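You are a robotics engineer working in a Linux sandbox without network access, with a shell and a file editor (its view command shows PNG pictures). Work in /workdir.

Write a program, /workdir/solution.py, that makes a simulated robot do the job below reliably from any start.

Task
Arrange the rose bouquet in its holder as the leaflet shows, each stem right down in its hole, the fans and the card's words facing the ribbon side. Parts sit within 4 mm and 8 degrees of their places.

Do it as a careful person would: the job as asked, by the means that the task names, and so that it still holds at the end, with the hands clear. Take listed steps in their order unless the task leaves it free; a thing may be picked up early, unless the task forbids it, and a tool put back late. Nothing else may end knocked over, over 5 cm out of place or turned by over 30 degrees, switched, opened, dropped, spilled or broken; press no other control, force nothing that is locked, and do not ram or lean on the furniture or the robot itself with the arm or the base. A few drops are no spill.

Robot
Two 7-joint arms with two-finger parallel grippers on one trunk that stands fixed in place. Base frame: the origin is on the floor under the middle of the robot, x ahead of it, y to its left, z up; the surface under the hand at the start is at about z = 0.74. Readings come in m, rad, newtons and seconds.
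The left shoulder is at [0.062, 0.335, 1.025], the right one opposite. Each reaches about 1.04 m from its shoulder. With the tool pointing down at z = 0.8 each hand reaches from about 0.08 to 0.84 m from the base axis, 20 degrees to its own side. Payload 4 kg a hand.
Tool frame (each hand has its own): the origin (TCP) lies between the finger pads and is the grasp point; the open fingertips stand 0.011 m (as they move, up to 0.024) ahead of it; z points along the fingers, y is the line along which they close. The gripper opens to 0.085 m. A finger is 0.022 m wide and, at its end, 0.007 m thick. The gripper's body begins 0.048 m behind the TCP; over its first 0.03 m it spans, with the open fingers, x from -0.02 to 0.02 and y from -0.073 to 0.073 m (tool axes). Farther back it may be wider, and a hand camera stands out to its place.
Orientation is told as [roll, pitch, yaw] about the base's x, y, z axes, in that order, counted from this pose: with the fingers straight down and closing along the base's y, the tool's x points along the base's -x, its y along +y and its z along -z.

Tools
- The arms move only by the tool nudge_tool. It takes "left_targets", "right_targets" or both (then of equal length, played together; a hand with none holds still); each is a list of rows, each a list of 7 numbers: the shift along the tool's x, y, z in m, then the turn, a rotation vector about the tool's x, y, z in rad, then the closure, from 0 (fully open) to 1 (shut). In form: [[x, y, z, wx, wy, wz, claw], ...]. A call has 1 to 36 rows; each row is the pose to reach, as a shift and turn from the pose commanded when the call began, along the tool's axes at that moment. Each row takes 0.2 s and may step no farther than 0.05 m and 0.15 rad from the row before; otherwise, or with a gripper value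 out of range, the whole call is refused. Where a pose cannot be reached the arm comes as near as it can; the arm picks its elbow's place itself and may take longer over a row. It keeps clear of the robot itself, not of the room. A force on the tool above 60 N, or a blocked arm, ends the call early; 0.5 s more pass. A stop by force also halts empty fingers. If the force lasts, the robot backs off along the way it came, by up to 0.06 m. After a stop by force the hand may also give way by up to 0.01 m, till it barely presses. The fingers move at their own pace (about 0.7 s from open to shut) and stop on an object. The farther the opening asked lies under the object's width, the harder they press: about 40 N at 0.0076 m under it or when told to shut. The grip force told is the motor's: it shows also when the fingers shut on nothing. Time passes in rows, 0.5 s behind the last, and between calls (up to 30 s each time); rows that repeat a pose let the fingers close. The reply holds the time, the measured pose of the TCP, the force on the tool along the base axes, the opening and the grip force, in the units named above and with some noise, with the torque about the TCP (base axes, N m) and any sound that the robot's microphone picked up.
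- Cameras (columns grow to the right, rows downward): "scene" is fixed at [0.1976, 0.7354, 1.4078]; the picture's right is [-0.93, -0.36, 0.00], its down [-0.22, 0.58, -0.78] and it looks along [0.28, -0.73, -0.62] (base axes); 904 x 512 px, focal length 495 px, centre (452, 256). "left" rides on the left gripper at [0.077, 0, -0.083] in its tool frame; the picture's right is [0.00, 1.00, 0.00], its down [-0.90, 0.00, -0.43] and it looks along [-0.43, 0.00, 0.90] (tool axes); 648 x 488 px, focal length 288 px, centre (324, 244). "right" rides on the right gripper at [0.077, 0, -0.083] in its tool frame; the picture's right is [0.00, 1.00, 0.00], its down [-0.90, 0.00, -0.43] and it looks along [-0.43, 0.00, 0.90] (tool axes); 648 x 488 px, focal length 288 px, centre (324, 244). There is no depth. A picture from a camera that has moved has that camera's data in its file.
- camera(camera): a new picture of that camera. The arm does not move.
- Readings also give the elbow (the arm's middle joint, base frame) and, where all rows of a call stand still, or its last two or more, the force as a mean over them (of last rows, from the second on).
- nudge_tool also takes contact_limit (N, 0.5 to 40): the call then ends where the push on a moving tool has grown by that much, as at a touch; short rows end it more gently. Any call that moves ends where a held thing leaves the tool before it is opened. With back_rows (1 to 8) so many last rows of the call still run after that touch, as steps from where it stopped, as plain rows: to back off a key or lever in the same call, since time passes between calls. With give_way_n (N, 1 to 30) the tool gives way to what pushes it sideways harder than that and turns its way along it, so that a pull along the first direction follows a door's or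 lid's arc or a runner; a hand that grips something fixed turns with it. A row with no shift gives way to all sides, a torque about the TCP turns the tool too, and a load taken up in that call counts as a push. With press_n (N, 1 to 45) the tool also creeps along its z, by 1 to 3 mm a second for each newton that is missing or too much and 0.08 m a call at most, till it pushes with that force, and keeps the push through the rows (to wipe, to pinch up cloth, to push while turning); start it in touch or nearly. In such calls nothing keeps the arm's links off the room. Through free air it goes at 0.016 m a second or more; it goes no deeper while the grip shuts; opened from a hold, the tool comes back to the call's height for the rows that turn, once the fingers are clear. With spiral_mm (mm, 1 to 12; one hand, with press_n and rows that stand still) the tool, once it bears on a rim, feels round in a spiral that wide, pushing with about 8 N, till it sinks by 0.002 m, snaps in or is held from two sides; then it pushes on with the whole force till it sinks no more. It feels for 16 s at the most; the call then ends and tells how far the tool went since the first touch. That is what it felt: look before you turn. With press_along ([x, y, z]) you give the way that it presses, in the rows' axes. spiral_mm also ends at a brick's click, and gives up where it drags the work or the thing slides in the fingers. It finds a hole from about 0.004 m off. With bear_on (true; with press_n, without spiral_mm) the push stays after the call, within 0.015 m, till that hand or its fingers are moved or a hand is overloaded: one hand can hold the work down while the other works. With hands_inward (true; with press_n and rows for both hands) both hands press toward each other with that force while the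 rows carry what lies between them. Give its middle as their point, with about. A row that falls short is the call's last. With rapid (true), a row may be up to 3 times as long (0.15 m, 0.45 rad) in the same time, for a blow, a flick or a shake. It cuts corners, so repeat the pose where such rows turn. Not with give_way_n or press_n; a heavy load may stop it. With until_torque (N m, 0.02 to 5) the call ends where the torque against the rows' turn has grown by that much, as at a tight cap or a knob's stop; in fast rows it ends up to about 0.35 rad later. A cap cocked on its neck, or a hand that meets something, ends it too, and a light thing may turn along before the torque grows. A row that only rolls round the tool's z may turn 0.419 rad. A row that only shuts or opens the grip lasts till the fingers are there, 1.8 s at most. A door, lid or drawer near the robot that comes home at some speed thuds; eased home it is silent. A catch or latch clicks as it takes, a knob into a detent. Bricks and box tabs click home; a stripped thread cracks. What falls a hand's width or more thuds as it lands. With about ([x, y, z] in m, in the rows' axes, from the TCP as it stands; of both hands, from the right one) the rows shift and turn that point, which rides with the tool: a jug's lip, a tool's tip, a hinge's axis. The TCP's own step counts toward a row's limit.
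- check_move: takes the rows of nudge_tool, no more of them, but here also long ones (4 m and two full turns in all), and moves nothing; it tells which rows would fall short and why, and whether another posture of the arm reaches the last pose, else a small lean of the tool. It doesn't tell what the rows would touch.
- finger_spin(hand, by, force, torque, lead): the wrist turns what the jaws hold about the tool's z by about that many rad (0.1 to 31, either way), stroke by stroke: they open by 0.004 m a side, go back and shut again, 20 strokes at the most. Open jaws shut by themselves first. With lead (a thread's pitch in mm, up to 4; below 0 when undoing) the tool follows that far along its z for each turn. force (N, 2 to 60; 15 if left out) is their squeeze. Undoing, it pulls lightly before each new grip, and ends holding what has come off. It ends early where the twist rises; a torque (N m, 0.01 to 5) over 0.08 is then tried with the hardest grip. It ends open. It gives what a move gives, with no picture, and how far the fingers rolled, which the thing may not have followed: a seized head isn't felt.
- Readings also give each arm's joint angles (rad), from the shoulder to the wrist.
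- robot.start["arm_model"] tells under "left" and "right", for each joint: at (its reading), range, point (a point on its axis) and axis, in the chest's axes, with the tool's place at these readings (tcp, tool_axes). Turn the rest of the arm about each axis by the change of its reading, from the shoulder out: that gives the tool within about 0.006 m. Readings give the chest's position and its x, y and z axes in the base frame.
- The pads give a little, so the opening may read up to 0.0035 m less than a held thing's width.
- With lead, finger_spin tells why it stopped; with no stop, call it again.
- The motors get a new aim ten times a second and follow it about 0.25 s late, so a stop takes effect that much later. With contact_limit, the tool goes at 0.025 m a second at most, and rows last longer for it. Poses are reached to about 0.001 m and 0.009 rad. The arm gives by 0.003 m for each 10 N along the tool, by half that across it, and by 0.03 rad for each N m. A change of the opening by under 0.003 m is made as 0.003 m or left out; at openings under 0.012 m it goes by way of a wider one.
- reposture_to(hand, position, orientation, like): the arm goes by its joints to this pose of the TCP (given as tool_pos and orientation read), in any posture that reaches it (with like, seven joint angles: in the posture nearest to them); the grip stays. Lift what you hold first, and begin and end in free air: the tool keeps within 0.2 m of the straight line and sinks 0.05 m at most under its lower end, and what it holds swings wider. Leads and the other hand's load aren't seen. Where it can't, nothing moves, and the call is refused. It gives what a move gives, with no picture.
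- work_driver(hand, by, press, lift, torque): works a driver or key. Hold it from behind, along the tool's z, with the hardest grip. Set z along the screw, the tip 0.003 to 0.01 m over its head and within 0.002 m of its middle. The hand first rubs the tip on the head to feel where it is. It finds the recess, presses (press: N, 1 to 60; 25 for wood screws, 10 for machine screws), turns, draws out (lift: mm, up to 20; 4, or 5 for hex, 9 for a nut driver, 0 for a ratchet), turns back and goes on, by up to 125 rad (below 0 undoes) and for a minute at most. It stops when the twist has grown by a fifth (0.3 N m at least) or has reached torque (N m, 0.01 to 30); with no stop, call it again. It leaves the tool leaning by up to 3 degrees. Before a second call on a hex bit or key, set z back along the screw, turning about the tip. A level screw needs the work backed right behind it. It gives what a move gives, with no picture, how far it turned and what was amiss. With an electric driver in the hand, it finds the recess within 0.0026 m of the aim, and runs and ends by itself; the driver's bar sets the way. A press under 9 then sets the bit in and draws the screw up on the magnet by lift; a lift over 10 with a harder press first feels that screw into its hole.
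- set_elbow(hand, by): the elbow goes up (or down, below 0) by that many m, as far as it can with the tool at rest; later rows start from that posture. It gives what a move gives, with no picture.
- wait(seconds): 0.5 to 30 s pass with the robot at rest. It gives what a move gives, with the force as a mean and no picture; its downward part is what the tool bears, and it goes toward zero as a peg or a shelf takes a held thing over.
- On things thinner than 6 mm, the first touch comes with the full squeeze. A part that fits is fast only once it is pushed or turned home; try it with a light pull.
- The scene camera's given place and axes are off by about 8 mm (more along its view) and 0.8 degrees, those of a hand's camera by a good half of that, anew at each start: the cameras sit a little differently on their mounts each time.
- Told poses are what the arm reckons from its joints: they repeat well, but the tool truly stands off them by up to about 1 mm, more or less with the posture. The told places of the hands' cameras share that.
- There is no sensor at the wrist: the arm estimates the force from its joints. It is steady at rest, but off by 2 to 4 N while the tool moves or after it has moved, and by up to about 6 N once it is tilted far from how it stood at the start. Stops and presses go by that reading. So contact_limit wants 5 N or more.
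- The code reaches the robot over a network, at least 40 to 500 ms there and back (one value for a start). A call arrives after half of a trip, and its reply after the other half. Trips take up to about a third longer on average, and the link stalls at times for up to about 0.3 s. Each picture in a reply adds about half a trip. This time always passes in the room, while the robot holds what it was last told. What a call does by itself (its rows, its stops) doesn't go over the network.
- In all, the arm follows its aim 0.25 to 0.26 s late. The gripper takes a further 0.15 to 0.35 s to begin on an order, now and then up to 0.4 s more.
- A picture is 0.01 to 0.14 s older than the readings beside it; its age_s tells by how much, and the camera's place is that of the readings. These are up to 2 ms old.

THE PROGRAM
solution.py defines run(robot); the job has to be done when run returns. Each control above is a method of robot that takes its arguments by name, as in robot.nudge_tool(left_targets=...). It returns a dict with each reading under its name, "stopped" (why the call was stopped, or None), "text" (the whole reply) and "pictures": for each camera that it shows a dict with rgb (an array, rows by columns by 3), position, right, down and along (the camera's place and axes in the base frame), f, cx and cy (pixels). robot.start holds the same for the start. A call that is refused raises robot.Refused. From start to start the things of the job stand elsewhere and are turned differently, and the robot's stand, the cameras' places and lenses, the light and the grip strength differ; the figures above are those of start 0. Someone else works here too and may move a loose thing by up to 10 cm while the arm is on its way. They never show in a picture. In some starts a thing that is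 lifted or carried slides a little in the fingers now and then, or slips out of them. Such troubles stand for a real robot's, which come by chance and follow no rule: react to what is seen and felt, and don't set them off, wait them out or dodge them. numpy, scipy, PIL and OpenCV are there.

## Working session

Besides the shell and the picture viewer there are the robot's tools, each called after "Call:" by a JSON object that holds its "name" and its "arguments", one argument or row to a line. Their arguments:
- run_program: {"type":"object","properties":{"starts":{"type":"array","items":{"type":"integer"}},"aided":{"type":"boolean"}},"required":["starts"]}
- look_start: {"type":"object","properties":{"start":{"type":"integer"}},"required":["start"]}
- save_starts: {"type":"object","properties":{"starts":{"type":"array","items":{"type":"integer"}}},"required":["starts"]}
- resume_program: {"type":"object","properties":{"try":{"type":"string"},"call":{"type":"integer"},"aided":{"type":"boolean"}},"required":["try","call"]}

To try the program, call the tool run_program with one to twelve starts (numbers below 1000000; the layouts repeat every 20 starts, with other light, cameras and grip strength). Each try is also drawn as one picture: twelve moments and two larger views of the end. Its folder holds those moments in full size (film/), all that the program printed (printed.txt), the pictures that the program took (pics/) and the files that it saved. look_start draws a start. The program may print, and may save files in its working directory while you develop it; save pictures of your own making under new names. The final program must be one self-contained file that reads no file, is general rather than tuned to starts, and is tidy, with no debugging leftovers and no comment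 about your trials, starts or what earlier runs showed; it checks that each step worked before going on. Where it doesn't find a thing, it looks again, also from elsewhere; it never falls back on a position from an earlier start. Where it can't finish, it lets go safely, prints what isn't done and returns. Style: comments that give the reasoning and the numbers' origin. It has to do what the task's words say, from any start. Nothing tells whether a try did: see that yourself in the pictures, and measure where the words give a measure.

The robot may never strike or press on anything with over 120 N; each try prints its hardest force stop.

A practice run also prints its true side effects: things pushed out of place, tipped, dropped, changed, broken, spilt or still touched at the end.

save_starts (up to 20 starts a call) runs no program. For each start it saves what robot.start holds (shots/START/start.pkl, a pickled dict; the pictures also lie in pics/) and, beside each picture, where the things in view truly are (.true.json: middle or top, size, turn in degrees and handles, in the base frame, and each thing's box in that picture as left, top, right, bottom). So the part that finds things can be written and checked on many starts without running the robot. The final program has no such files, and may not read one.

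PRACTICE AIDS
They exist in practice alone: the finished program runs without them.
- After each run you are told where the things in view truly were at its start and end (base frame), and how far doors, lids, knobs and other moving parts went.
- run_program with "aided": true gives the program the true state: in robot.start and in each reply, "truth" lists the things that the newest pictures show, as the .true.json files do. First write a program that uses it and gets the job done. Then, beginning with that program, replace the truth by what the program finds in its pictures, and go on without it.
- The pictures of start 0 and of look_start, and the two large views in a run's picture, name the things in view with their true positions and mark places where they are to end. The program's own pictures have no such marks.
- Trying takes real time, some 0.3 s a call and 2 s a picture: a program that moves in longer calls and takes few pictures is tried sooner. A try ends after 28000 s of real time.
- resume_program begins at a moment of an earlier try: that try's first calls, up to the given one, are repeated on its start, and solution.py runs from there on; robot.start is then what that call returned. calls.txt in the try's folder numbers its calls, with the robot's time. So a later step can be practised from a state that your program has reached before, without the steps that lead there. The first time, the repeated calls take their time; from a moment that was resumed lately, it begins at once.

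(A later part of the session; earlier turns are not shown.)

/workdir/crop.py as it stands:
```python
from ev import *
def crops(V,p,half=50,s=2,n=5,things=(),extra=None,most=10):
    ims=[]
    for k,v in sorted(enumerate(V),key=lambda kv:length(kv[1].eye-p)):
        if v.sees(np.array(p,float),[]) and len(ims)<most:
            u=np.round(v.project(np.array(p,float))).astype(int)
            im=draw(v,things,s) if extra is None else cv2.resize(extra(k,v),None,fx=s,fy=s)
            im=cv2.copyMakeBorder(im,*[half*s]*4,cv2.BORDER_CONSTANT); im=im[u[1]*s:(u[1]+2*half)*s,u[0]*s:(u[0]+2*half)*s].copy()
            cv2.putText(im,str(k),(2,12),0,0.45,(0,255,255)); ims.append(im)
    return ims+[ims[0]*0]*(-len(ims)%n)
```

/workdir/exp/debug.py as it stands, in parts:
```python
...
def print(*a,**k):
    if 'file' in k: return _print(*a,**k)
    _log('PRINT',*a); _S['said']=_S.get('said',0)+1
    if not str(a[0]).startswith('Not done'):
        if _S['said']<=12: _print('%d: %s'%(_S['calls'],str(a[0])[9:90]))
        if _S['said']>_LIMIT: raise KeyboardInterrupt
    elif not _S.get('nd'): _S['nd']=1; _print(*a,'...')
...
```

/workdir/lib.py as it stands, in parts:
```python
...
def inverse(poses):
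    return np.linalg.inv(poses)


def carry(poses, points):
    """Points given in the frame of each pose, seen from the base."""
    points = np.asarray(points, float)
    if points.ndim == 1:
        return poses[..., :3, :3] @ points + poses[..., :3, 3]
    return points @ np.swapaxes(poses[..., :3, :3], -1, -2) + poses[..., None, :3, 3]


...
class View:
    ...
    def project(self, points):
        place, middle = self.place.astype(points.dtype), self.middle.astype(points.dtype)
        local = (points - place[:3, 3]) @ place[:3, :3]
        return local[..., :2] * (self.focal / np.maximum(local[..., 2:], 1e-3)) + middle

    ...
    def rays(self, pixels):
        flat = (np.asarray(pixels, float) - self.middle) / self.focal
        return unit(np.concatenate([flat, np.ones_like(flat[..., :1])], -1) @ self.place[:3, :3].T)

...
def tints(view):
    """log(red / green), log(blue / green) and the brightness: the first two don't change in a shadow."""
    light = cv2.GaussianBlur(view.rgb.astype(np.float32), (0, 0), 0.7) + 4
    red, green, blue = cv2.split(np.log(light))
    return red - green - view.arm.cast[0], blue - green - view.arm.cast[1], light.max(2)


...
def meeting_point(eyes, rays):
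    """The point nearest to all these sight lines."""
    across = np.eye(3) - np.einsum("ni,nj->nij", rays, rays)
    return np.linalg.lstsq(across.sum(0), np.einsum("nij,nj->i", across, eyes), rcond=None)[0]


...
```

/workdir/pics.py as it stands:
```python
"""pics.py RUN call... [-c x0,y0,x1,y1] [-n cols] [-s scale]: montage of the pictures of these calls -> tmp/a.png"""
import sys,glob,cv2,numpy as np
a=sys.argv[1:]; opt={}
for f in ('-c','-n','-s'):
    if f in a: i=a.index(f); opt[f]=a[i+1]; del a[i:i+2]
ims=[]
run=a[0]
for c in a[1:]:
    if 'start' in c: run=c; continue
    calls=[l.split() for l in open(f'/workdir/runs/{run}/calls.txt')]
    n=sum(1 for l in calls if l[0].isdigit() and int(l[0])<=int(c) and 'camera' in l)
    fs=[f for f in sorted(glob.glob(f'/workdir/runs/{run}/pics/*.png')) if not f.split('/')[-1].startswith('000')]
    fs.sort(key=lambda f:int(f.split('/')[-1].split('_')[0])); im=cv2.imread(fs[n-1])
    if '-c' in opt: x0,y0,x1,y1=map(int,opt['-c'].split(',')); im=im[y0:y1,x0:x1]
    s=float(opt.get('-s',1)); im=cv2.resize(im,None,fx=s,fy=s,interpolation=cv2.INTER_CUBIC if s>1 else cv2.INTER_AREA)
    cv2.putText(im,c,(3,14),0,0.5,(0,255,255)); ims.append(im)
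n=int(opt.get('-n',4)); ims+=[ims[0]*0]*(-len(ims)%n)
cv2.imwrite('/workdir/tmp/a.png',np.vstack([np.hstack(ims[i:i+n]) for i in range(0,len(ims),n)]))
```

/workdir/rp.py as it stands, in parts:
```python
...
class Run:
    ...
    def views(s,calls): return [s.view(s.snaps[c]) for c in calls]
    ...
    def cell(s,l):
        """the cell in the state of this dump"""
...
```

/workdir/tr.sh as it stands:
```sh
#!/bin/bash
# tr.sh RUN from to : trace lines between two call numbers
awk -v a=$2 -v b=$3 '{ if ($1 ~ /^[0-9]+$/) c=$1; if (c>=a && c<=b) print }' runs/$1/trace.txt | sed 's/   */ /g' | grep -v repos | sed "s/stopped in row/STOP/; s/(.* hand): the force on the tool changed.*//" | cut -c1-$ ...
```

View /workdir/tmp/a.png

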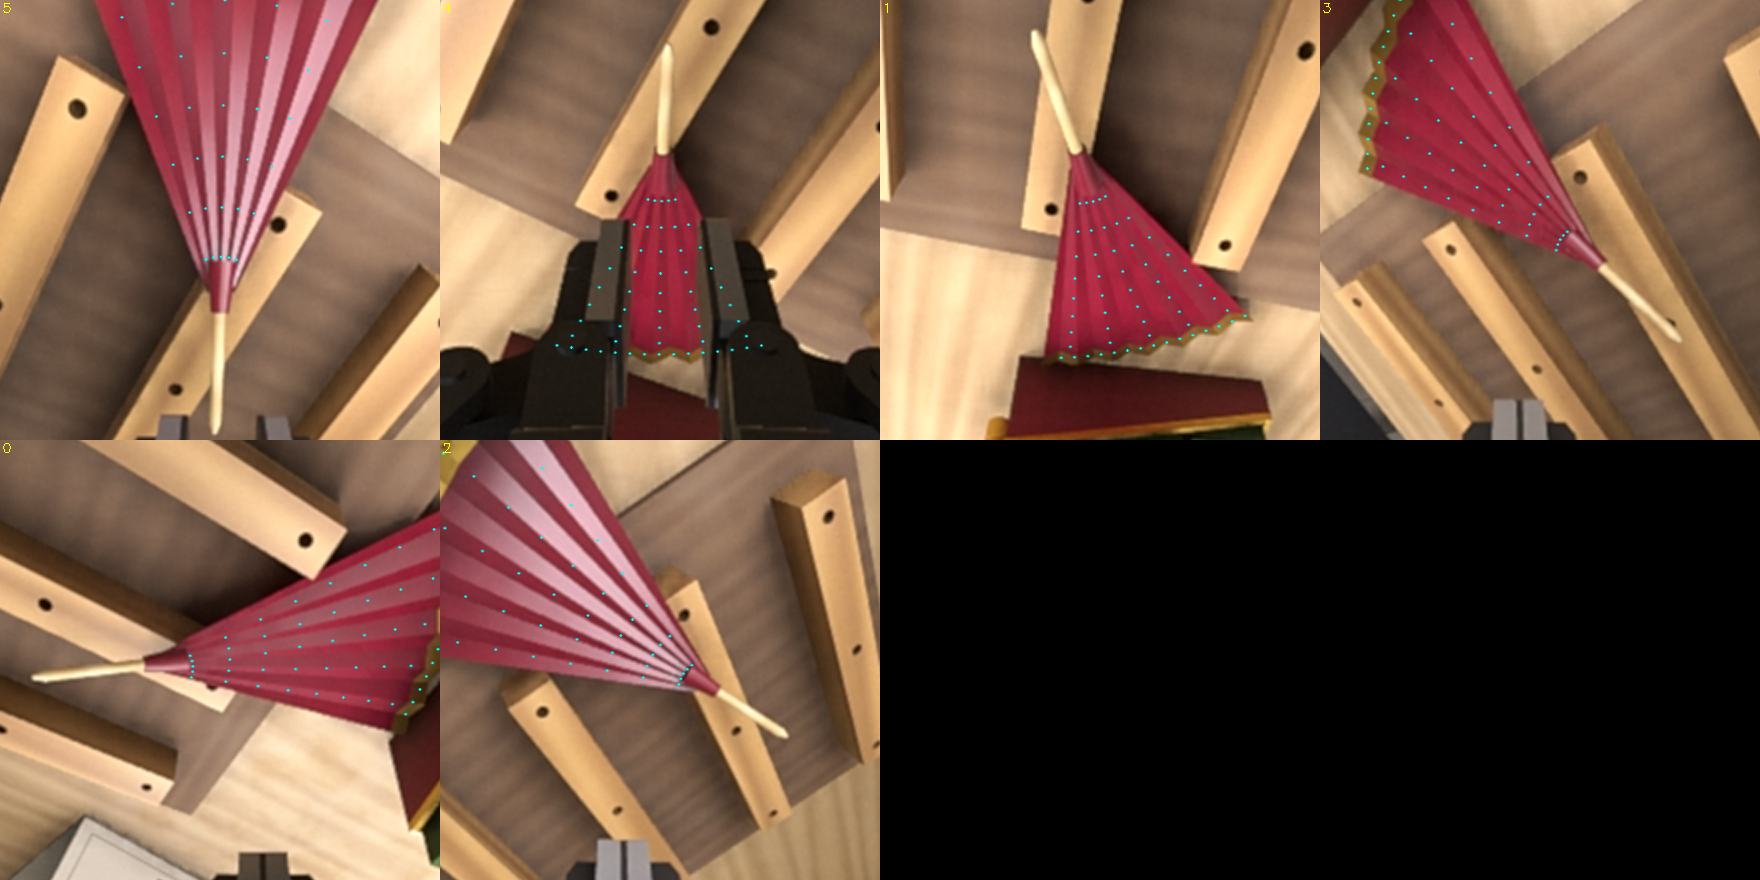

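```bash
cd /workdir && cat > tmp/tri.py <<'E'
import sys; sys.path.insert(0,'/workdir')
from crop import *
r=Run('026_start130'); c=r.cell(r.get('choose',2092)); V=r.views([2083,2086,2089,2092,2099,2129]); t=c.scene.loose[0]
p=carry(t.place,0.07*Z)
def px(k,x,y):
    u=np.round(V[k].project(p)).astype(int); return u-110+np.array([x,y])/2
tips={5:(215,434),4:(667-440,44),1:(1035-880,30),3:(1680-1320,342),0:(32,678-440),2:(788-440,737-440)}
col={5:(220,312),4:(663-440,154),1:(1077-880,153),3:(1602-1320,265),0:(145,664-440),2:(718-440,691-440)}
for d in (tips,col):
    m=meeting_point([V[k].eye for k in d],np.array([V[k].rays(px(k,*d[k])[None])[0] for k in d]))
    print(m,carry(inverse(t.place),m)*1e3,[ (V[k].project(m)-px(k,*d[k])).round(1) for k in d])
for k in range(6):
    for z in (0.02,):
        m=carry(t.place,np.array([0,0,0.]));
for k in tips:
    a=(px(k,*tips[k])+px(k,*col[k]))/2; x,y=np.round(a).astype(int); red,blue,br=tints(V[k]); print(V[k].rgb[y,x],red[y,x].round(2),blue[y,x].round(2),br[y,x], '| beside',V[k].rgb[y+6,x+6],red[y+6,x+6].round(2),blue[y+6,x+6].round(2))
E
python3 tmp/tri.py; ./tr.sh 026_start133 1434 1790 200 | grep -v "wait\|follow\|take_stock" | head -80
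```

```text
[ 0.5205 -0.2884  0.8056] [ 1.3676 -9.1702 -5.789 ] [array([-0.8,  0.7]), array([0.1, 0.3]), array([-0.9,  0.5]), array([-0.2, -0. ]), array([-0.9,  0.3]), array([-0.9, -0.6])]
[ 0.499  -0.2517  0.7918] [ 0.0142 -6.06   38.7581] [array([-0.5,  0.4]), array([-0.9, -0.6]), array([-0.6, -0.4]), array([-1.3,  0.6]), array([-0.9,  1. ]), array([-1.5, -0.4])]
[255 255 207] -0.01 -0.19 258.4073 | beside [130 103  83] 0.2 -0.18
[255 226 175] 0.1 -0.24 253.09491 | beside [195 149 100] 0.24 -0.37
[255 241 186] 0.03 -0.23 256.38873 | beside [191 151 106] 0.2 -0.32
[255 232 186] 0.07 -0.2 254.77199 | beside [243 210 159] 0.13 -0.25
[243 220 175] 0.07 -0.2 242.06424 | beside [133 106  86] 0.2 -0.18
[255 244 197] 0.03 -0.19 257.79175 | beside [194 163 118] 0.15 -0.29
1434 2210.2 PRINT Setback: the fan is no longer in the left hand
1438 2214.4 > survey_table 
 fan@[0.583 0.249 0.843] t3 s0.92
 NEW fan@[0.442 0.375 0.752] t92 s0.96 err[-2. -0.7 0. ] tt91 [5.1s]
1510 2279.2 > choose 2
1510 2279.2 < choose left fan@[0.583 0.249 0.843] t3 s0.92 slant 0 w0.004 cost 0.5 -> fan in socket 1 [0.8s]
1510 2279.2 > inspect left
1522 2303.1 < measure_holes holde@[0.428 0.035 0.775] t0 s0.60 err[-0.1 -0.2 -0. ] tt0 15:[0.1 0. ] 16:[-0.1 0. ] [0.1s]
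1522 2303.1 > look_closely left fan@[0.583 0.249 0.843] t3 s0.92
 fan@[0.582 0.25 0.843] t4 s0.87 [0.1s]
1534 2319.3 > choose 1
1534 2319.3 < choose left fan@[0.582 0.25 0.843] t4 s0.87 slant 0 w0.004 cost 0.5 -> fan in socket 1 [0.8s]
1534 2319.3 > pick fan [0.5783 0.2481 0.9105]
1535 2322.1 l nudge [0.5539 0.2949 1.0341] F [-3.4 -0.1 -1.5] w16.1 g0 
1543 2332.8 < still_there True 0.00 fan@[0.582 0.25 0.843] t4 s0.87 [0.1s]
1544 2336.3 l nudge 6.0 [0.5776 0.2476 0.9224] F [-0.4 0. 1.1] w16.1 g0 
1545 2338.5 l nudge 6.0 [0.5782 0.2483 0.9107] F [-1.1 -1.8 -0.2] w16.1 g0 
1547 2341.1 l nudge [0.5779 0.2482 0.9108] F [-1.2 -1.7 -0.4] w4.1 g28 
1548 2344.8 > gauge_stem 
1563 2364.4 < find_held 0.93 pics [1557, 1559, 1561, 1563] [1.2s]
1563 2364.4 < gauge_stem tip [ 1. -0.3 -2.3] tilt [-0.7 0.2] fan@[0.588 0.289 1.023] t1 s0.00 [1.9s]
1563 2364.4 > seat fan in socket 1 goal [ 0.5148 -0.0143 0.78 ]
1571 2384.8 l nudge 6.0 [ 0.5136 -0.0144 0.9817] F [-0.8 -0.7 0.6] w4.1 g28 
1572 2385.8 l nudge 6.0 [ 0.5136 -0.0144 0.982 ] F [-0.8 -0.7 0.6] w4.1 g28 
1574 2389.2 l nudge 6.0 [ 0.5139 -0.0152 0.9766] F [ 0.7 -1.5 1.2] w4.1 g28 STOP 9 
1577 2393.6 l nudge 6.0 [ 0.5109 -0.0158 0.9766] F [-0.8 -0.9 1.6] w4.1 g28 STOP 8 
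1580 2398.2 l nudge 6.0 [ 0.5141 -0.0172 0.9767] F [-0.7 -0.3 1.1] w4.1 g28 STOP 9 
1583 2402.8 l nudge 6.0 [ 0.5166 -0.0164 0.9766] F [-0.3 0.4 -0.4] w4.1 g27 STOP 10 
1586 2407.4 l nudge 6.0 [ 0.5173 -0.0141 0.9767] F [-0.6 -0.8 0.4] w4.1 g28 STOP 10 
1589 2414.2 l nudge 6.0 [ 0.5143 -0.0115 0.9602] F [-3.1 -2. 0.1] w4.1 g28 
1590 2417.8 l nudge 7.0 [ 0.5135 -0.0123 0.9419] F [-2.3 -2. 0.6] w4.1 g28 STOP 15 
1591 2418.8 > let_go off [ 0.4 2.7 -2.5] mm
1592 2420.5 l nudge [ 0.5143 -0.0114 0.9422] F [-0.2 0.1 0.1] w12.7 g0 
1593 2423.5 > choose 1
1593 2423.5 < choose left fan@[0.442 0.375 0.752] t92 s0.96 err[-2. -0.7 0. ] tt91 slant -180 w0.0047 cost 3.2 -> LAY [2.5s]
1593 2423.5 > look_closely left fan@[0.442 0.375 0.752] t92 s0.96 err[-2. -0.7 0. ] tt91
 fan@[0.443 0.376 0.753] t92 s0.93 err[-0.9 0.2 1.3] tt91 [0.1s]
1607 2442.0 > choose 1
1607 2442.0 < choose left fan@[0.443 0.376 0.753] t92 s0.93 err[-0.9 0.2 1.3] tt91 slant -180 w0.0047 cost 3.2 -> LAY [1.5s]
1607 2442.0 > pick fan [0.5167 0.3864 0.7799]
1608 2445.0 l nudge [0.4482 0.3514 0.9155] F [-0.7 0.7 -0.5] w16.1 g0 
1612 2449.4 < still_there True 0.38 fan@[0.443 0.376 0.753] t92 s0.93 err[-0.9 0.2 1.3] tt91 [0.1s]
1613 2453.0 l nudge 6.0 [0.5202 0.3867 0.7906] F [-0.3 -2. 0.7] w16.1 g0 
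1614 2455.1 l nudge 6.0 [0.5169 0.387 0.7802] F [ 0.3 -2.5 0.5] w16.1 g0 
1616 2457.7 l nudge [0.5167 0.3867 0.7805] F [ 0. -2.1 -0.2] w0.0 g26 
1621 2463.5 l nudge [0.5167 0.3867 0.7805] F [-0.1 -2.2 -0.3] w16.1 g0 
1622 2465.7 ! SETBACK pick the fingers shut to 0 mm on the fan
1622 2465.7 PRINT Setback: the fingers shut to 0 mm on the fan
1622 2465.7 > look_closely left fan@[0.443 0.376 0.753] t92 s0.00 err[-0.9 0.2 1.3] tt91
 fan@[0.441 0.381 0.754] t94 s0.93 err[-3.7 1.5 2.3] tt91 [0.1s]
1634 2479.6 > choose 1
1634 2479.6 < choose left fan@[0.441 0.381 0.754] t94 s0.93 err[-3.7 1.5 2.3] tt91 slant -180 w0.0047 cost 4.2 -> LAY [1.9s]
1634 2479.6 > pick fan [0.5144 0.3861 0.7835]
1641 2490.4 < still_there True 0.39 fan@[0.441 0.381 0.754] t94 s0.93 err[-3.7 1.5 2.3] tt91 [0.1s]
1642 2493.9 l nudge 6.0 [0.5169 0.3862 0.7948] F [ 0.7 -1.6 0.4] w16.1 g0 
1643 2496.1 l nudge 6.0 [0.5147 0.386 0.7833] F [-0.8 -2.4 -0.1] w16.1 g0 
1645 2498.9 l nudge [0.5149 0.386 0.7835] F [-0.8 -2.4 0. ] w0.0 g26 
1650 2504.8 l nudge [0.5149 0.386 0.7835] F [-0.8 -2.4 -0.1] w16.1 g0 
1651 2506.9 ! SETBACK pick the fingers shut to 0 mm on the fan
1651 2506.9 PRINT Setback: the fingers shut to 0 mm on the fan
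1651 2506.9 > look_closely left fan@[0.441 0.381 0.754] t94 s0.00 err[-3.7 1.5 2.3] tt91
 fan@[0.444 0.38 0.753] t92 s0.92 err[-1.5 1.2 1.3] tt91 [0.1s]
1663 2520.4 > choose 1
1663 2520.4 < choose left fan@[0.444 0.38 0.753] t92 s0.92 err[-1.5 1.2 1.3] tt91 slant 0 w0.0047 cost 4.9 -> LAY [1.7s]
1663 2520.4 > pick fan [0.5074 0.386 0.7781]
1670 2530.5 < still_there True 0.36 fan@[0.444 0.38 0.753] t92 s0.92 err[-1.5 1.2 1.3] tt91 [0.1s]
1671 2534.1 l nudge 6.0 [0.5054 0.3855 0.7892] F [-1. 0.8 0.5] w16.1 g0 
1672 2536.3 l nudge 6.0 [0.5074 0.3863 0.7785] F [-0.8 -0.5 -0.6] w16.1 g0 
1674 2539.0 l nudge [0.5075 0.3862 0.779 ] F [-1.7 -1.2 1.3] w0.0 g22 
1679 2545.1 l nudge [0.5075 0.3862 0.778 ] F [-1. -0.6 -0.1] w16.1 g0 
1680 2547.2 ! SETBACK pick the fingers shut to 0 mm on the fan
1680 2547.2 PRINT Setback: the fingers shut to 0 mm on the fan
1680 2547.2 > look_closely left fan@[0.444 0.38 0.753] t92 s0.00 err[-1.5 1.2 1.3] tt91
 fan@[0.443 0.378 0.753] t92 s0.93 err[-2.4 0.1 1.3] tt91 [0.1s]
1692 2561.0 > choose 1
1692 2561.0 < choose left fan@[0.443 0.378 0.753] t92 s0.93 err[-2.4 0.1 1.3] tt91 slant -180 w0.0047 cost 5.3 -> LAY [2.3s]
1692 2561.0 > pick fan [0.5252 0.3894 0.7801]
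1699 2571.9 < still_there True 0.42 fan@[0.443 0.378 0.753] t92 s0.93 err[-2.4 0.1 1.3] tt91 [0.0s]
1700 2575.2 l nudge 6.0 [0.5331 0.3904 0.7901] F [ 1.2 -2.2 -0.5] w16.1 g0 
1701 2577.6 l nudge 6.0 [0.5258 0.3899 0.7796] F [-0.8 -2.9 -0.7] w16.1 g0 
```

```bash
cd /workdir && ./tr.sh 026_start131 1493 2901 180 | grep -v "wait\|follow\|take_stock\|> choose\|nudge" | head -150
```

```text
1493 2622.5 PRINT Setback: the card is no longer in the right hand
1497 2626.7 > survey_table 
 fan@[0.525 0.357 0.843] t3 s0.90
 fan@[0.512 0.469 0.843] t2 s0.88
 NEW card@[ 0.574 -0.194 0.744] t85 s0.89 err[-1.4 -1. -1.2] tt88 [5.3s]
1563 2684.4 < choose right card@[ 0.574 -0.194 0.744] t85 s0.89 err[-1.4 -1. -1.2] tt88 slant 0 w0.0047 cost 3.7 -> card in the rack [1.6s]
1563 2684.4 > inspect right
1578 2709.0 > look_closely right card@[ 0.574 -0.194 0.744] t85 s0.89 err[-1.4 -1. -1.2] tt88
 card@[ 0.574 -0.193 0.743] t87 s0.93 err[-1.3 0.5 -1.9] tt88 [0.1s]
1593 2724.9 < choose right card@[ 0.574 -0.193 0.743] t87 s0.93 err[-1.3 0.5 -1.9] tt88 slant 0 w0.0047 cost 4.2 -> card in the rack [1.5s]
1593 2724.9 > pick card [ 0.5786 -0.1745 0.7678]
1600 2734.1 < still_there True 0.21 card@[ 0.574 -0.193 0.743] t87 s0.93 err[-1.3 0.5 -1.9] tt88 [0.0s]
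1610 2750.0 ! SETBACK pick the fingers shut to 0 mm on the card
1610 2750.0 PRINT Setback: the fingers shut to 0 mm on the card
1610 2750.0 > look_closely right card@[ 0.574 -0.193 0.743] t87 s0.00 err[-1.3 0.5 -1.9] tt88
 card@[ 0.573 -0.196 0.744] t88 s0.93 err[-1. -2.6 -1.2] tt88 [0.1s]
1622 2762.1 < choose right card@[ 0.573 -0.196 0.744] t88 s0.93 err[-1. -2.6 -1.2] tt88 slant 0 w0.0047 cost 3.9 -> card in the rack [2.9s]
1622 2762.1 > pick card [ 0.5786 -0.1775 0.7683]
1627 2768.8 < still_there True 1.00 card@[ 0.573 -0.196 0.744] t88 s0.93 err[-1. -2.6 -1.2] tt88 [0.0s]
1637 2785.5 ! SETBACK pick the fingers shut to 0 mm on the card
1637 2785.5 PRINT Setback: the fingers shut to 0 mm on the card
1637 2785.5 > look_closely right card@[ 0.573 -0.196 0.744] t88 s0.00 err[-1. -2.6 -1.2] tt88
 card@[ 0.569 -0.195 0.743] t87 s0.93 err[-1.6 -1.7 -3.3] tt88 [0.1s]
1649 2799.7 < choose None [1.0s]
1649 2799.7 PRINT Setback: no part for the card in hole 3 of the back row can be gripped
1649 2799.7 > survey_table 
 fan@[0.525 0.357 0.843] t3 s0.93
 fan@[0.511 0.468 0.843] t1 s0.88
 card@[ 0.57 -0.193 0.745] t86 s0.93 err[-1.1 -0.3 -0.9] tt88 [0.3s]
1724 2866.0 < choose right card@[ 0.57 -0.193 0.745] t86 s0.93 err[-1.1 -0.3 -0.9] tt88 slant 0 w0.0047 cost 4.2 -> card in the rack [1.6s]
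1724 2866.0 > inspect right
1736 2882.6 > look_closely right card@[ 0.57 -0.193 0.745] t86 s0.93 err[-1.1 -0.3 -0.9] tt88
 card@[ 0.57 -0.195 0.744] t88 s0.93 err[-0.9 -2.2 -2.5] tt88 [0.1s]
1748 2897.1 < choose right card@[ 0.57 -0.195 0.744] t88 s0.93 err[-0.9 -2.2 -2.5] tt88 slant 0 w0.0047 cost 4.9 -> card in the rack [1.7s]
1748 2897.1 > pick card [ 0.5767 -0.1775 0.7681]
1757 2909.7 < still_there True 0.20 card@[ 0.57 -0.195 0.744] t88 s0.93 err[-0.9 -2.2 -2.5] tt88 [0.0s]
1767 2925.8 ! SETBACK pick the fingers shut to 0 mm on the card
1767 2925.8 PRINT Setback: the fingers shut to 0 mm on the card
1767 2925.8 > look_closely right card@[ 0.57 -0.195 0.744] t88 s0.00 err[-0.9 -2.2 -2.5] tt88
 card@[ 0.569 -0.195 0.744] t88 s0.93 err[-1.5 -2.3 -2.1] tt88 [0.1s]
1779 2937.8 < choose right card@[ 0.569 -0.195 0.744] t88 s0.93 err[-1.5 -2.3 -2.1] tt88 slant 0 w0.0047 cost 4.9 -> card in the rack [1.8s]
1779 2937.8 > pick card [ 0.5764 -0.1775 0.7684]
1786 2945.6 < still_there True 1.00 card@[ 0.569 -0.195 0.744] t88 s0.93 err[-1.5 -2.3 -2.1] tt88 [0.0s]
1796 2966.3 ! SETBACK pick the fingers shut to 0 mm on the card
1796 2966.3 PRINT Setback: the fingers shut to 0 mm on the card
1796 2966.3 > look_closely right card@[ 0.569 -0.195 0.744] t88 s0.00 err[-1.5 -2.3 -2.1] tt88
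 card@[ 0.569 -0.195 0.744] t87 s0.93 err[-2.1 -1.6 -2.4] tt88 [0.1s]
1808 2979.1 < choose right card@[ 0.569 -0.195 0.744] t87 s0.93 err[-2.1 -1.6 -2.4] tt88 slant 0 w0.0047 cost 5.9 -> card in the rack [1.7s]
1808 2979.1 > pick card [ 0.5761 -0.1773 0.7682]
1815 2986.4 < still_there True 0.20 card@[ 0.569 -0.195 0.744] t87 s0.93 err[-2.1 -1.6 -2.4] tt88 [0.0s]
1820 2998.1 > seat card in the rack goal [ 0.3734 -0.1038 0.748 ]
1824 3000.4 ! SETBACK seat the right arm was stopped on its way: STOP 3 (right hand): the held thing left the tool; the commanded pose is now the measured one
1824 3000.4 PRINT Setback: the right arm was stopped on its way: STOP 3 (right hand): the held thing left the tool; the commanded pose is now the measured one
1828 3004.6 > survey_table 
 fan@[0.525 0.357 0.843] t3 s0.91
 fan@[0.512 0.468 0.843] t1 s0.91
 NEW card@[ 0.577 -0.197 0.745] t86 s0.92 err[-1.5 -0.4 -0.1] tt88 [5.1s]
1900 3070.3 < choose right card@[ 0.577 -0.197 0.745] t86 s0.92 err[-1.5 -0.4 -0.1] tt88 slant 0 w0.0047 cost 5.3 -> card in the rack [1.7s]
1900 3070.3 > inspect right
1909 3089.4 > look_closely right card@[ 0.577 -0.197 0.745] t86 s0.92 err[-1.5 -0.4 -0.1] tt88
 card@[ 0.577 -0.198 0.744] t87 s0.93 err[-0.7 -0.8 -0.7] tt88 [0.1s]
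1921 3102.9 < choose right card@[ 0.577 -0.198 0.744] t87 s0.93 err[-0.7 -0.8 -0.7] tt88 slant 0 w0.0047 cost 5.4 -> card in the rack [1.6s]
1921 3102.9 > pick card [ 0.5824 -0.1794 0.7687]
1930 3116.1 < still_there True 0.19 card@[ 0.577 -0.198 0.744] t87 s0.93 err[-0.7 -0.8 -0.7] tt88 [0.0s]
1940 3132.7 ! SETBACK pick the fingers shut to 0 mm on the card
1940 3132.7 PRINT Setback: the fingers shut to 0 mm on the card
1940 3132.7 > look_closely right card@[ 0.577 -0.198 0.744] t87 s0.00 err[-0.7 -0.8 -0.7] tt88
 card@[ 0.574 -0.197 0.744] t88 s0.93 err[-1.4 0.1 -1.2] tt88 [0.1s]
1952 3145.0 < choose right card@[ 0.574 -0.197 0.744] t88 s0.93 err[-1.4 0.1 -1.2] tt88 slant 0 w0.0047 cost 5.8 -> card in the rack [3.0s]
1952 3145.0 > pick card [ 0.5793 -0.1788 0.7683]
1959 3152.9 < still_there True 1.00 card@[ 0.574 -0.197 0.744] t88 s0.93 err[-1.4 0.1 -1.2] tt88 [0.0s]
1968 3167.7 ! SETBACK pick the card is no longer in the right hand
1968 3167.7 PRINT Setback: the card is no longer in the right hand
1972 3172.0 > survey_table 
 fan@[0.525 0.356 0.843] t3 s0.93
 fan@[0.512 0.468 0.843] t1 s0.87
 NEW card@[ 0.57 -0.198 0.744] t86 s0.94 err[-1.4 -0.3 -1.6] tt88 [5.9s]
2041 3231.3 < choose right card@[ 0.57 -0.198 0.744] t86 s0.94 err[-1.4 -0.3 -1.6] tt88 slant 0 w0.0047 cost 5.5 -> card in the rack [1.9s]
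2041 3231.3 > inspect right
2053 3254.2 > look_closely right card@[ 0.57 -0.198 0.744] t86 s0.94 err[-1.4 -0.3 -1.6] tt88
 card@[ 0.569 -0.198 0.743] t87 s0.93 err[-1.6 0.1 -2.9] tt88 [0.1s]
2065 3266.7 < choose right card@[ 0.569 -0.198 0.743] t87 s0.93 err[-1.6 0.1 -2.9] tt88 slant 0 w0.0047 cost 6.3 -> card in the rack [2.6s]
2065 3266.7 > pick card [ 0.5758 -0.1805 0.7679]
2074 3280.1 < still_there True 1.00 card@[ 0.569 -0.198 0.743] t87 s0.93 err[-1.6 0.1 -2.9] tt88 [0.1s]
2083 3293.2 ! SETBACK pick the card is no longer in the right hand
2083 3293.2 PRINT Setback: the card is no longer in the right hand
2087 3297.4 > survey_table 
 fan@[0.525 0.356 0.843] t3 s0.94
 fan@[0.512 0.468 0.843] t1 s0.86
 NEW card@[ 0.567 -0.199 0.745] t86 s0.95 err[-1.5 -1.1 -1. ] tt87 [5.7s]
2158 3360.2 < choose right card@[ 0.567 -0.199 0.745] t86 s0.95 err[-1.5 -1.1 -1. ] tt87 slant 0 w0.0047 cost 5.3 -> card in the rack [1.8s]
2158 3360.2 > inspect right
2170 3383.8 > look_closely right card@[ 0.567 -0.199 0.745] t86 s0.95 err[-1.5 -1.1 -1. ] tt87
 card@[ 0.568 -0.198 0.744] t86 s0.93 err[-1.3 0. -1.7] tt87 [0.1s]
2182 3396.3 < choose right card@[ 0.568 -0.198 0.744] t86 s0.93 err[-1.3 0. -1.7] tt87 slant 0 w0.0047 cost 5.6 -> card in the rack [1.7s]
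2182 3396.3 > pick card [ 0.5758 -0.1807 0.7687]
2191 3408.9 < still_there True 1.00 card@[ 0.568 -0.198 0.744] t86 s0.93 err[-1.3 0. -1.7] tt87 [0.0s]
2196 3420.9 > seat card in the rack goal [ 0.3744 -0.104 0.748 ]
2199 3424.7 ! SETBACK seat the rack is no longer where it was seen
2199 3424.7 PRINT Setback: the rack is no longer where it was seen
2199 3424.7 > inspect right
2220 3449.2 > seat card in the rack goal [ 0.3738 -0.1041 0.748 ]
2223 3452.5 ! SETBACK seat the rack is no longer where it was seen
2223 3452.5 PRINT Setback: the rack is no longer where it was seen
2223 3452.5 > inspect right
2244 3476.8 > seat card in the rack goal [ 0.3739 -0.1042 0.748 ]
2246 3479.4 ! SETBACK seat the right arm was stopped on its way: STOP 8 (right hand): the held thing left the tool; the commanded pose is now the measured one
2246 3479.4 PRINT Setback: the right arm was stopped on its way: STOP 8 (right hand): the held thing left the tool; the commanded pose is now the measured one
2250 3483.7 > survey_table 
 fan@[0.525 0.356 0.843] t3 s0.93
 fan@[0.512 0.469 0.843] t1 s0.89
 NEW card@[ 0.268 -0.066 0.751] t98 s0.94 err[ 0.8 -1.6 -0.3] tt99 [5.2s]
2316 3541.7 < choose right card@[ 0.268 -0.066 0.751] t98 s0.94 err[ 0.8 -1.6 -0.3] tt99 slant -180 w0.0047 cost 3.3 -> LAY [1.0s]
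2316 3541.7 > look_closely right card@[ 0.268 -0.066 0.751] t98 s0.94 err[ 0.8 -1.6 -0.3] tt99
 card@[ 0.269 -0.066 0.749] t97 s0.88 err[ 2.1 -1.6 -2. ] tt99 [0.1s]
2333 3572.1 < choose right card@[ 0.269 -0.066 0.749] t97 s0.88 err[ 2.1 -1.6 -2. ] tt99 slant -180 w0.0047 cost 3.3 -> LAY [0.7s]
2333 3572.1 > pick card [ 0.2458 -0.0576 0.7707]
2340 3581.9 < still_there True 0.57 card@[ 0.269 -0.066 0.749] t97 s0.88 err[ 2.1 -1.6 -2. ] tt99 [0.1s]
2345 3594.1 > lay_down 
2352 3610.6 > let_go off [ 0.2 0.5 -1.9] mm
2354 3614.9 < lay_down card@[ 0.529 -0.457 0.743] t90 s1.00 [3.6s]
2354 3614.9 < choose right card@[ 0.529 -0.457 0.743] t90 s1.00 slant 0 w0.0047 cost 5.5 -> card in the rack [3.7s]
2354 3614.9 > inspect right
2367 3636.1 > look_closely right card@[ 0.529 -0.457 0.743] t90 s1.00 err[ 0.5 -2.2 1. ] tt90
 card@[ 0.527 -0.455 0.74 ] t90 s0.93 err[-1. 0.2 -1.9] tt90 [0.1s]
2382 3653.2 < choose right card@[ 0.527 -0.455 0.74 ] t90 s0.93 err[-1. 0.2 -1.9] tt90 slant 0 w0.0047 cost 6.4 -> card in the rack [3.4s]
2382 3653.2 > pick card [ 0.5199 -0.4286 0.7637]
2390 3666.9 < still_there True 0.18 card@[ 0.527 -0.455 0.74 ] t90 s0.93 err[-1. 0.2 -1.9] tt90 [0.0s]
2395 3679.0 > seat card in the rack goal [ 0.375 -0.2582 0.748 ]
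2410 3703.9 > let_go off [-2.5 1.3 2.9] mm
2412 3708.4 < choose right card@[ 0.375 -0.258 0.828] t0 s1.00 err[ -1. -0.2 -95. ] tt1 slant 0 w0.002 cost 0.1 -> card in hole 3 of the back row [0.3s]
2412 3708.4 > inspect right
2427 3724.8 < measure_holes holde@[0.371 0.09 0.775] t0 s0.57 err[-0.9 -0.8 -0. ] tt0 14:[-2.2 -0.4] 15:[ 0. -0.] 16:[-0. -0.] [0.1s]
2427 3724.8 > look_closely right card@[ 0.375 -0.258 0.828] t0 s1.00 err[ 4. -1.2 0. ] tt3
 card@[ 0.37 -0.257 0.828] t4 s0.89 err[-1.2 -0.1 -0.2] tt3 [0.1s]
2436 3735.9 < choose right card@[ 0.37 -0.257 0.828] t4 s0.89 err[-1.2 -0.1 -0.2] tt3 slant 0 w0.002 cost 0.1 -> card in hole 3 of the back row [0.3s]
2436 3735.9 > pick card [ 0.3651 -0.2561 0.8992]
2441 3743.2 < still_there True 0.00 card@[ 0.37 -0.257 0.828] t4 s0.89 err[-1.2 -0.1 -0.2] tt3 [0.0s]
2446 3754.8 > gauge_stem 
2458 3772.4 < find_held 0.93 pics [2452, 2454, 2456, 2458] [0.8s]
2458 3772.4 < gauge_stem tip [-0.5 0.3 -1.3] tilt [-0.1 -0.3] card@[ 0.477 -0.252 0.948] t0 s0.00 err[0.1 0.2 5. ] tt0 [1.8s]
2458 3772.4 > seat card in hole 3 of the back row goal [0.3724 0.1308 0.794 ]
2469 3800.1 > let_go off [ 0.2 -0.1 3.4] mm
2471 3804.2 < choose left fan@[0.525 0.356 0.843] t3 s0.93 slant 0 w0.004 cost 0.5 -> fan in socket 1 [0.8s]
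2471 3804.2 > inspect left
2488 3827.0 < measure_holes holde@[0.372 0.09 0.775] t0 s0.57 err[-0.4 -1. -0. ] tt0 15:[ 0.1 -0. ] 16:[-0.1 -0. ] [0.1s]
2488 3827.0 > look_closely left fan@[0.525 0.356 0.843] t3 s0.93
 fan@[0.525 0.356 0.843] t3 s0.87
 fan@[0.51 0.468 0.843] t1 s0.80 [0.1s]
2497 3839.7 < choose left fan@[0.525 0.356 0.843] t3 s0.87 slant 0 w0.004 cost 0.5 -> fan in socket 2 [0.8s]
```

```bash
cd /workdir && ./tr.sh 026_start131 1593 1637 180 | grep "nudge\|wait"|head -22; ./tr.sh 026_start131 1808 1826 180 | grep "nudge\|wait"; ./tr.sh 026_start131 2497 2901 180 | grep -v "wait\|follow\|take_stock\|> choose\|nudge" | cut -c1-130 | head -60; python3 pics.py 026_start131 1584 1587 1600 1627 2199 2223 -n 3 -s 0.8
```

```text
1594 2728.2 r nudge [ 0.5813 -0.1992 0.9084] F [0.5 1.4 1.1] w16.0 g0 
1601 2737.6 r nudge 6.0 [ 0.581 -0.1701 0.779 ] F [-0.2 -0.4 -1.7] w16.0 g0 
1602 2739.7 r nudge 6.0 [ 0.579 -0.1737 0.7712] F [ 0.2 -2.5 1.1] w16.0 g0 STOP 8 
1604 2742.2 r nudge [ 0.5808 -0.1729 0.7733] F [-1.1 -1.7 0.7] w0.0 g11 
1605 2743.3 r wait [ 0.5807 -0.1729 0.7733] F [-1.1 -1.8 0.7] w0.0 g11 
1606 2744.3 r wait [ 0.5807 -0.173 0.7733] F [-1.3 -1.8 0.7] w0.0 g12 
1607 2745.4 r wait [ 0.5806 -0.173 0.7733] F [-1.3 -1.8 0.7] w0.0 g12 
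1608 2746.5 r wait [ 0.5806 -0.173 0.7733] F [-1.3 -1.9 0.7] w0.0 g12 
1609 2748.0 r nudge [ 0.5794 -0.1732 0.7715] F [-2.4 -0.1 -0.4] w16.0 g0 
1628 2772.3 r nudge 6.0 [ 0.5814 -0.174 0.7789] F [-3.2 -1.1 -0.6] w16.0 g0 
1629 2774.4 r nudge 6.0 [ 0.5792 -0.1767 0.771 ] F [-1.7 0.1 2.5] w16.0 g0 
1631 2776.9 r nudge [ 0.5786 -0.1766 0.7731] F [-3.4 -0.2 5.4] w0.0 g11 
1632 2778.0 r wait [ 0.5788 -0.1766 0.7731] F [-3. -0.2 5.3] w0.0 g12 
1633 2779.1 r wait [ 0.5789 -0.1767 0.7731] F [-2.8 -0.2 5.2] w0.0 g11 
1634 2780.1 r wait [ 0.5791 -0.1767 0.773 ] F [-2.5 -0.2 5.2] w0.0 g12 
1635 2781.2 r wait [ 0.5794 -0.1766 0.773 ] F [-2.3 -0.3 5.1] w0.0 g11 
1636 2783.3 r nudge [ 0.5795 -0.1769 0.7734] F [ 0.2 -1.2 -2.2] w16.0 g0 
1816 2989.7 r nudge 6.0 [ 0.5791 -0.1737 0.7792] F [-0.9 0. -1.2] w16.0 g0 
1817 2991.8 r nudge 6.0 [ 0.5767 -0.1771 0.7702] F [-1.2 0.6 0.4] w16.0 g0 
1819 2994.5 r nudge [ 0.5769 -0.1769 0.7712] F [-2.7 -0.4 4.1] w4.4 g18 
1824 3000.4 r nudge [ 0.5499 -0.1892 0.8912] F [-0.9 -0.1 -0.6] w0.0 g17 STOP 3 (right hand): the held thing left the tool; the comma
1825 3001.4 r wait [ 0.55 -0.1893 0.8912] F [-1.2 -0.1 -0.2] w0.0 g16 
1826 3002.5 r wait [ 0.55 -0.1893 0.8912] F [-1.3 -0.1 -0.1] w0.0 g17 
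 fan@[0.525 0.356 0.843] t3 s0.87
 fan@[0.51 0.468 0.843] t1 s0.80 [0.1s]
2497 3839.7 < choose left fan@[0.525 0.356 0.843] t3 s0.87 slant 0 w0.004 cost 0.5 -> fan in socket 2 [0.8s]
2497 3839.7 > pick fan [0.5221 0.3539 0.9105]
2506 3850.7 < still_there True 0.00 fan@[0.525 0.356 0.843] t3 s0.87 [0.0s]
2511 3862.6 > gauge_stem 
2523 3879.1 < find_held 0.93 pics [2517, 2519, 2521, 2523] [0.9s]
2523 3879.1 < gauge_stem tip [ 2.2 0.3 -1.2] tilt [-1.7 -0.1] fan@[0.614 0.296 1.024] t2 s0.00 [1.5s]
2523 3879.1 INDUCED DROP [0.6136 0.2962 1.093 ] edge 0.21
2529 3887.8 PRINT Setback: the fan is no longer in the left hand
2533 3892.0 > survey_table 
 fan@[0.51 0.469 0.843] t1 s0.90
 NEW fan@[0.542 0.234 0.744] t91 s0.97 [5.1s]
2605 3960.9 < choose left fan@[0.51 0.469 0.843] t1 s0.90 slant 0 w0.004 cost 0.5 -> fan in socket 2 [0.7s]
2605 3960.9 > inspect left
2614 3979.6 < measure_holes holde@[0.372 0.091 0.775] t0 s0.57 err[-0.2 -0.5 -0. ] tt0 15:[0. 0.] 16:[-0. -0.] [0.1s]
2614 3979.6 > look_closely left fan@[0.51 0.469 0.843] t1 s0.90
 fan@[0.511 0.469 0.843] t2 s0.85 [0.1s]
2626 3993.5 < choose left fan@[0.511 0.469 0.843] t2 s0.85 slant 0 w0.004 cost 0.4 -> fan in socket 1 [0.7s]
2626 3993.5 > pick fan [0.5111 0.4711 0.9105]
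2635 4005.3 < still_there True 0.00 fan@[0.511 0.469 0.843] t2 s0.85 [0.0s]
2640 4017.1 > gauge_stem 
2654 4038.6 < find_held 0.93 pics [2648, 2650, 2652, 2654] [0.9s]
2654 4038.6 < gauge_stem tip [-1.1 -0.3 -1.7] tilt [-0.8 0.1] fan@[0.523 0.34 1.024] t1 s0.00 [1.7s]
2654 4038.6 > seat fan in socket 1 goal [0.3123 0.1707 0.78 ]
2683 4090.3 ! SETBACK seat the fan in socket 1 did not go down
2683 4090.3 PRINT Setback: the fan in socket 1 did not go down
2683 4090.3 > inspect left
2689 4100.4 < measure_holes holde@[0.372 0.09 0.775] t0 s0.57 err[-0.3 -0.7 0. ] tt0 15:[-0.3 -0. ] 16:[ 0.3 -0. ] [0.1s]
2689 4100.4 > gauge_stem 
2706 4127.5 < find_held 0.93 pics [2700, 2702, 2704, 2706] [1.0s]
2706 4127.5 < gauge_stem tip [-1. 0.8 -7.5] tilt [-0.2 -0.7] fan@[0.612 0.288 1.059] t1 s0.00 [1.6s]
2706 4127.5 > seat fan in socket 1 goal [0.3122 0.1708 0.78 ]
2719 4156.9 > let_go off [ 0.3 -0.2 -4.7] mm
2721 4161.2 < choose left fan@[0.542 0.234 0.744] t91 s0.97 slant 0 w0.0047 cost 3.8 -> LAY [3.0s]
2721 4161.2 > look_closely left fan@[0.542 0.234 0.744] t91 s0.97
 fan@[0.542 0.236 0.744] t90 s0.92 [0.1s]
2739 4186.0 < choose left fan@[0.542 0.236 0.744] t90 s0.92 slant 0 w0.0047 cost 3.9 -> LAY [2.5s]
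2739 4186.0 > pick fan [0.5451 0.301 0.7666]
2746 4196.9 < still_there True 0.35 fan@[0.542 0.236 0.744] t90 s0.92 [0.0s]
2750 4205.3 ! SETBACK pick the fingers met something on their way to the fan
2750 4205.3 PRINT Setback: the fingers met something on their way to the fan
2750 4205.3 > look_closely left fan@[0.542 0.236 0.744] t90 s0.00
 fan@[0.542 0.235 0.744] t90 s0.92 [0.1s]
2762 4218.0 < choose right fan@[0.542 0.235 0.744] t90 s0.92 slant 0 w0.0047 cost 5.0 -> fan in the rack [3.6s]
2762 4218.0 > inspect right
2774 4234.1 > look_closely right fan@[0.542 0.235 0.744] t90 s0.92
 fan@[0.541 0.235 0.746] t88 s0.86 [0.0s]
2787 4251.2 < choose None [3.3s]
2787 4251.2 < choose left fan@[0.541 0.235 0.746] t88 s0.86 slant 0 w0.0047 cost 4.1 -> LAY [3.2s]
2787 4251.2 > look_closely left fan@[0.541 0.235 0.746] t88 s0.86
 fan@[0.542 0.235 0.744] t91 s0.92 [0.1s]
2804 4279.0 < choose left fan@[0.542 0.235 0.744] t91 s0.92 slant 0 w0.0047 cost 3.9 -> LAY [2.5s]
2804 4279.0 > pick fan [0.5442 0.2999 0.7676]
2812 4292.2 < still_there True 0.74 fan@[0.542 0.235 0.744] t91 s0.92 [0.1s]
2816 4301.1 ! SETBACK pick the fingers met something on their way to the fan
2816 4301.1 PRINT Setback: the fingers met something on their way to the fan
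2816 4301.1 > look_closely left fan@[0.542 0.235 0.744] t91 s0.00
 fan@[0.542 0.236 0.743] t90 s0.92 [0.1s]
2834 4320.4 < choose right fan@[0.542 0.236 0.743] t90 s0.92 slant 0 w0.0047 cost 5.0 -> fan in the rack [3.8s]
```

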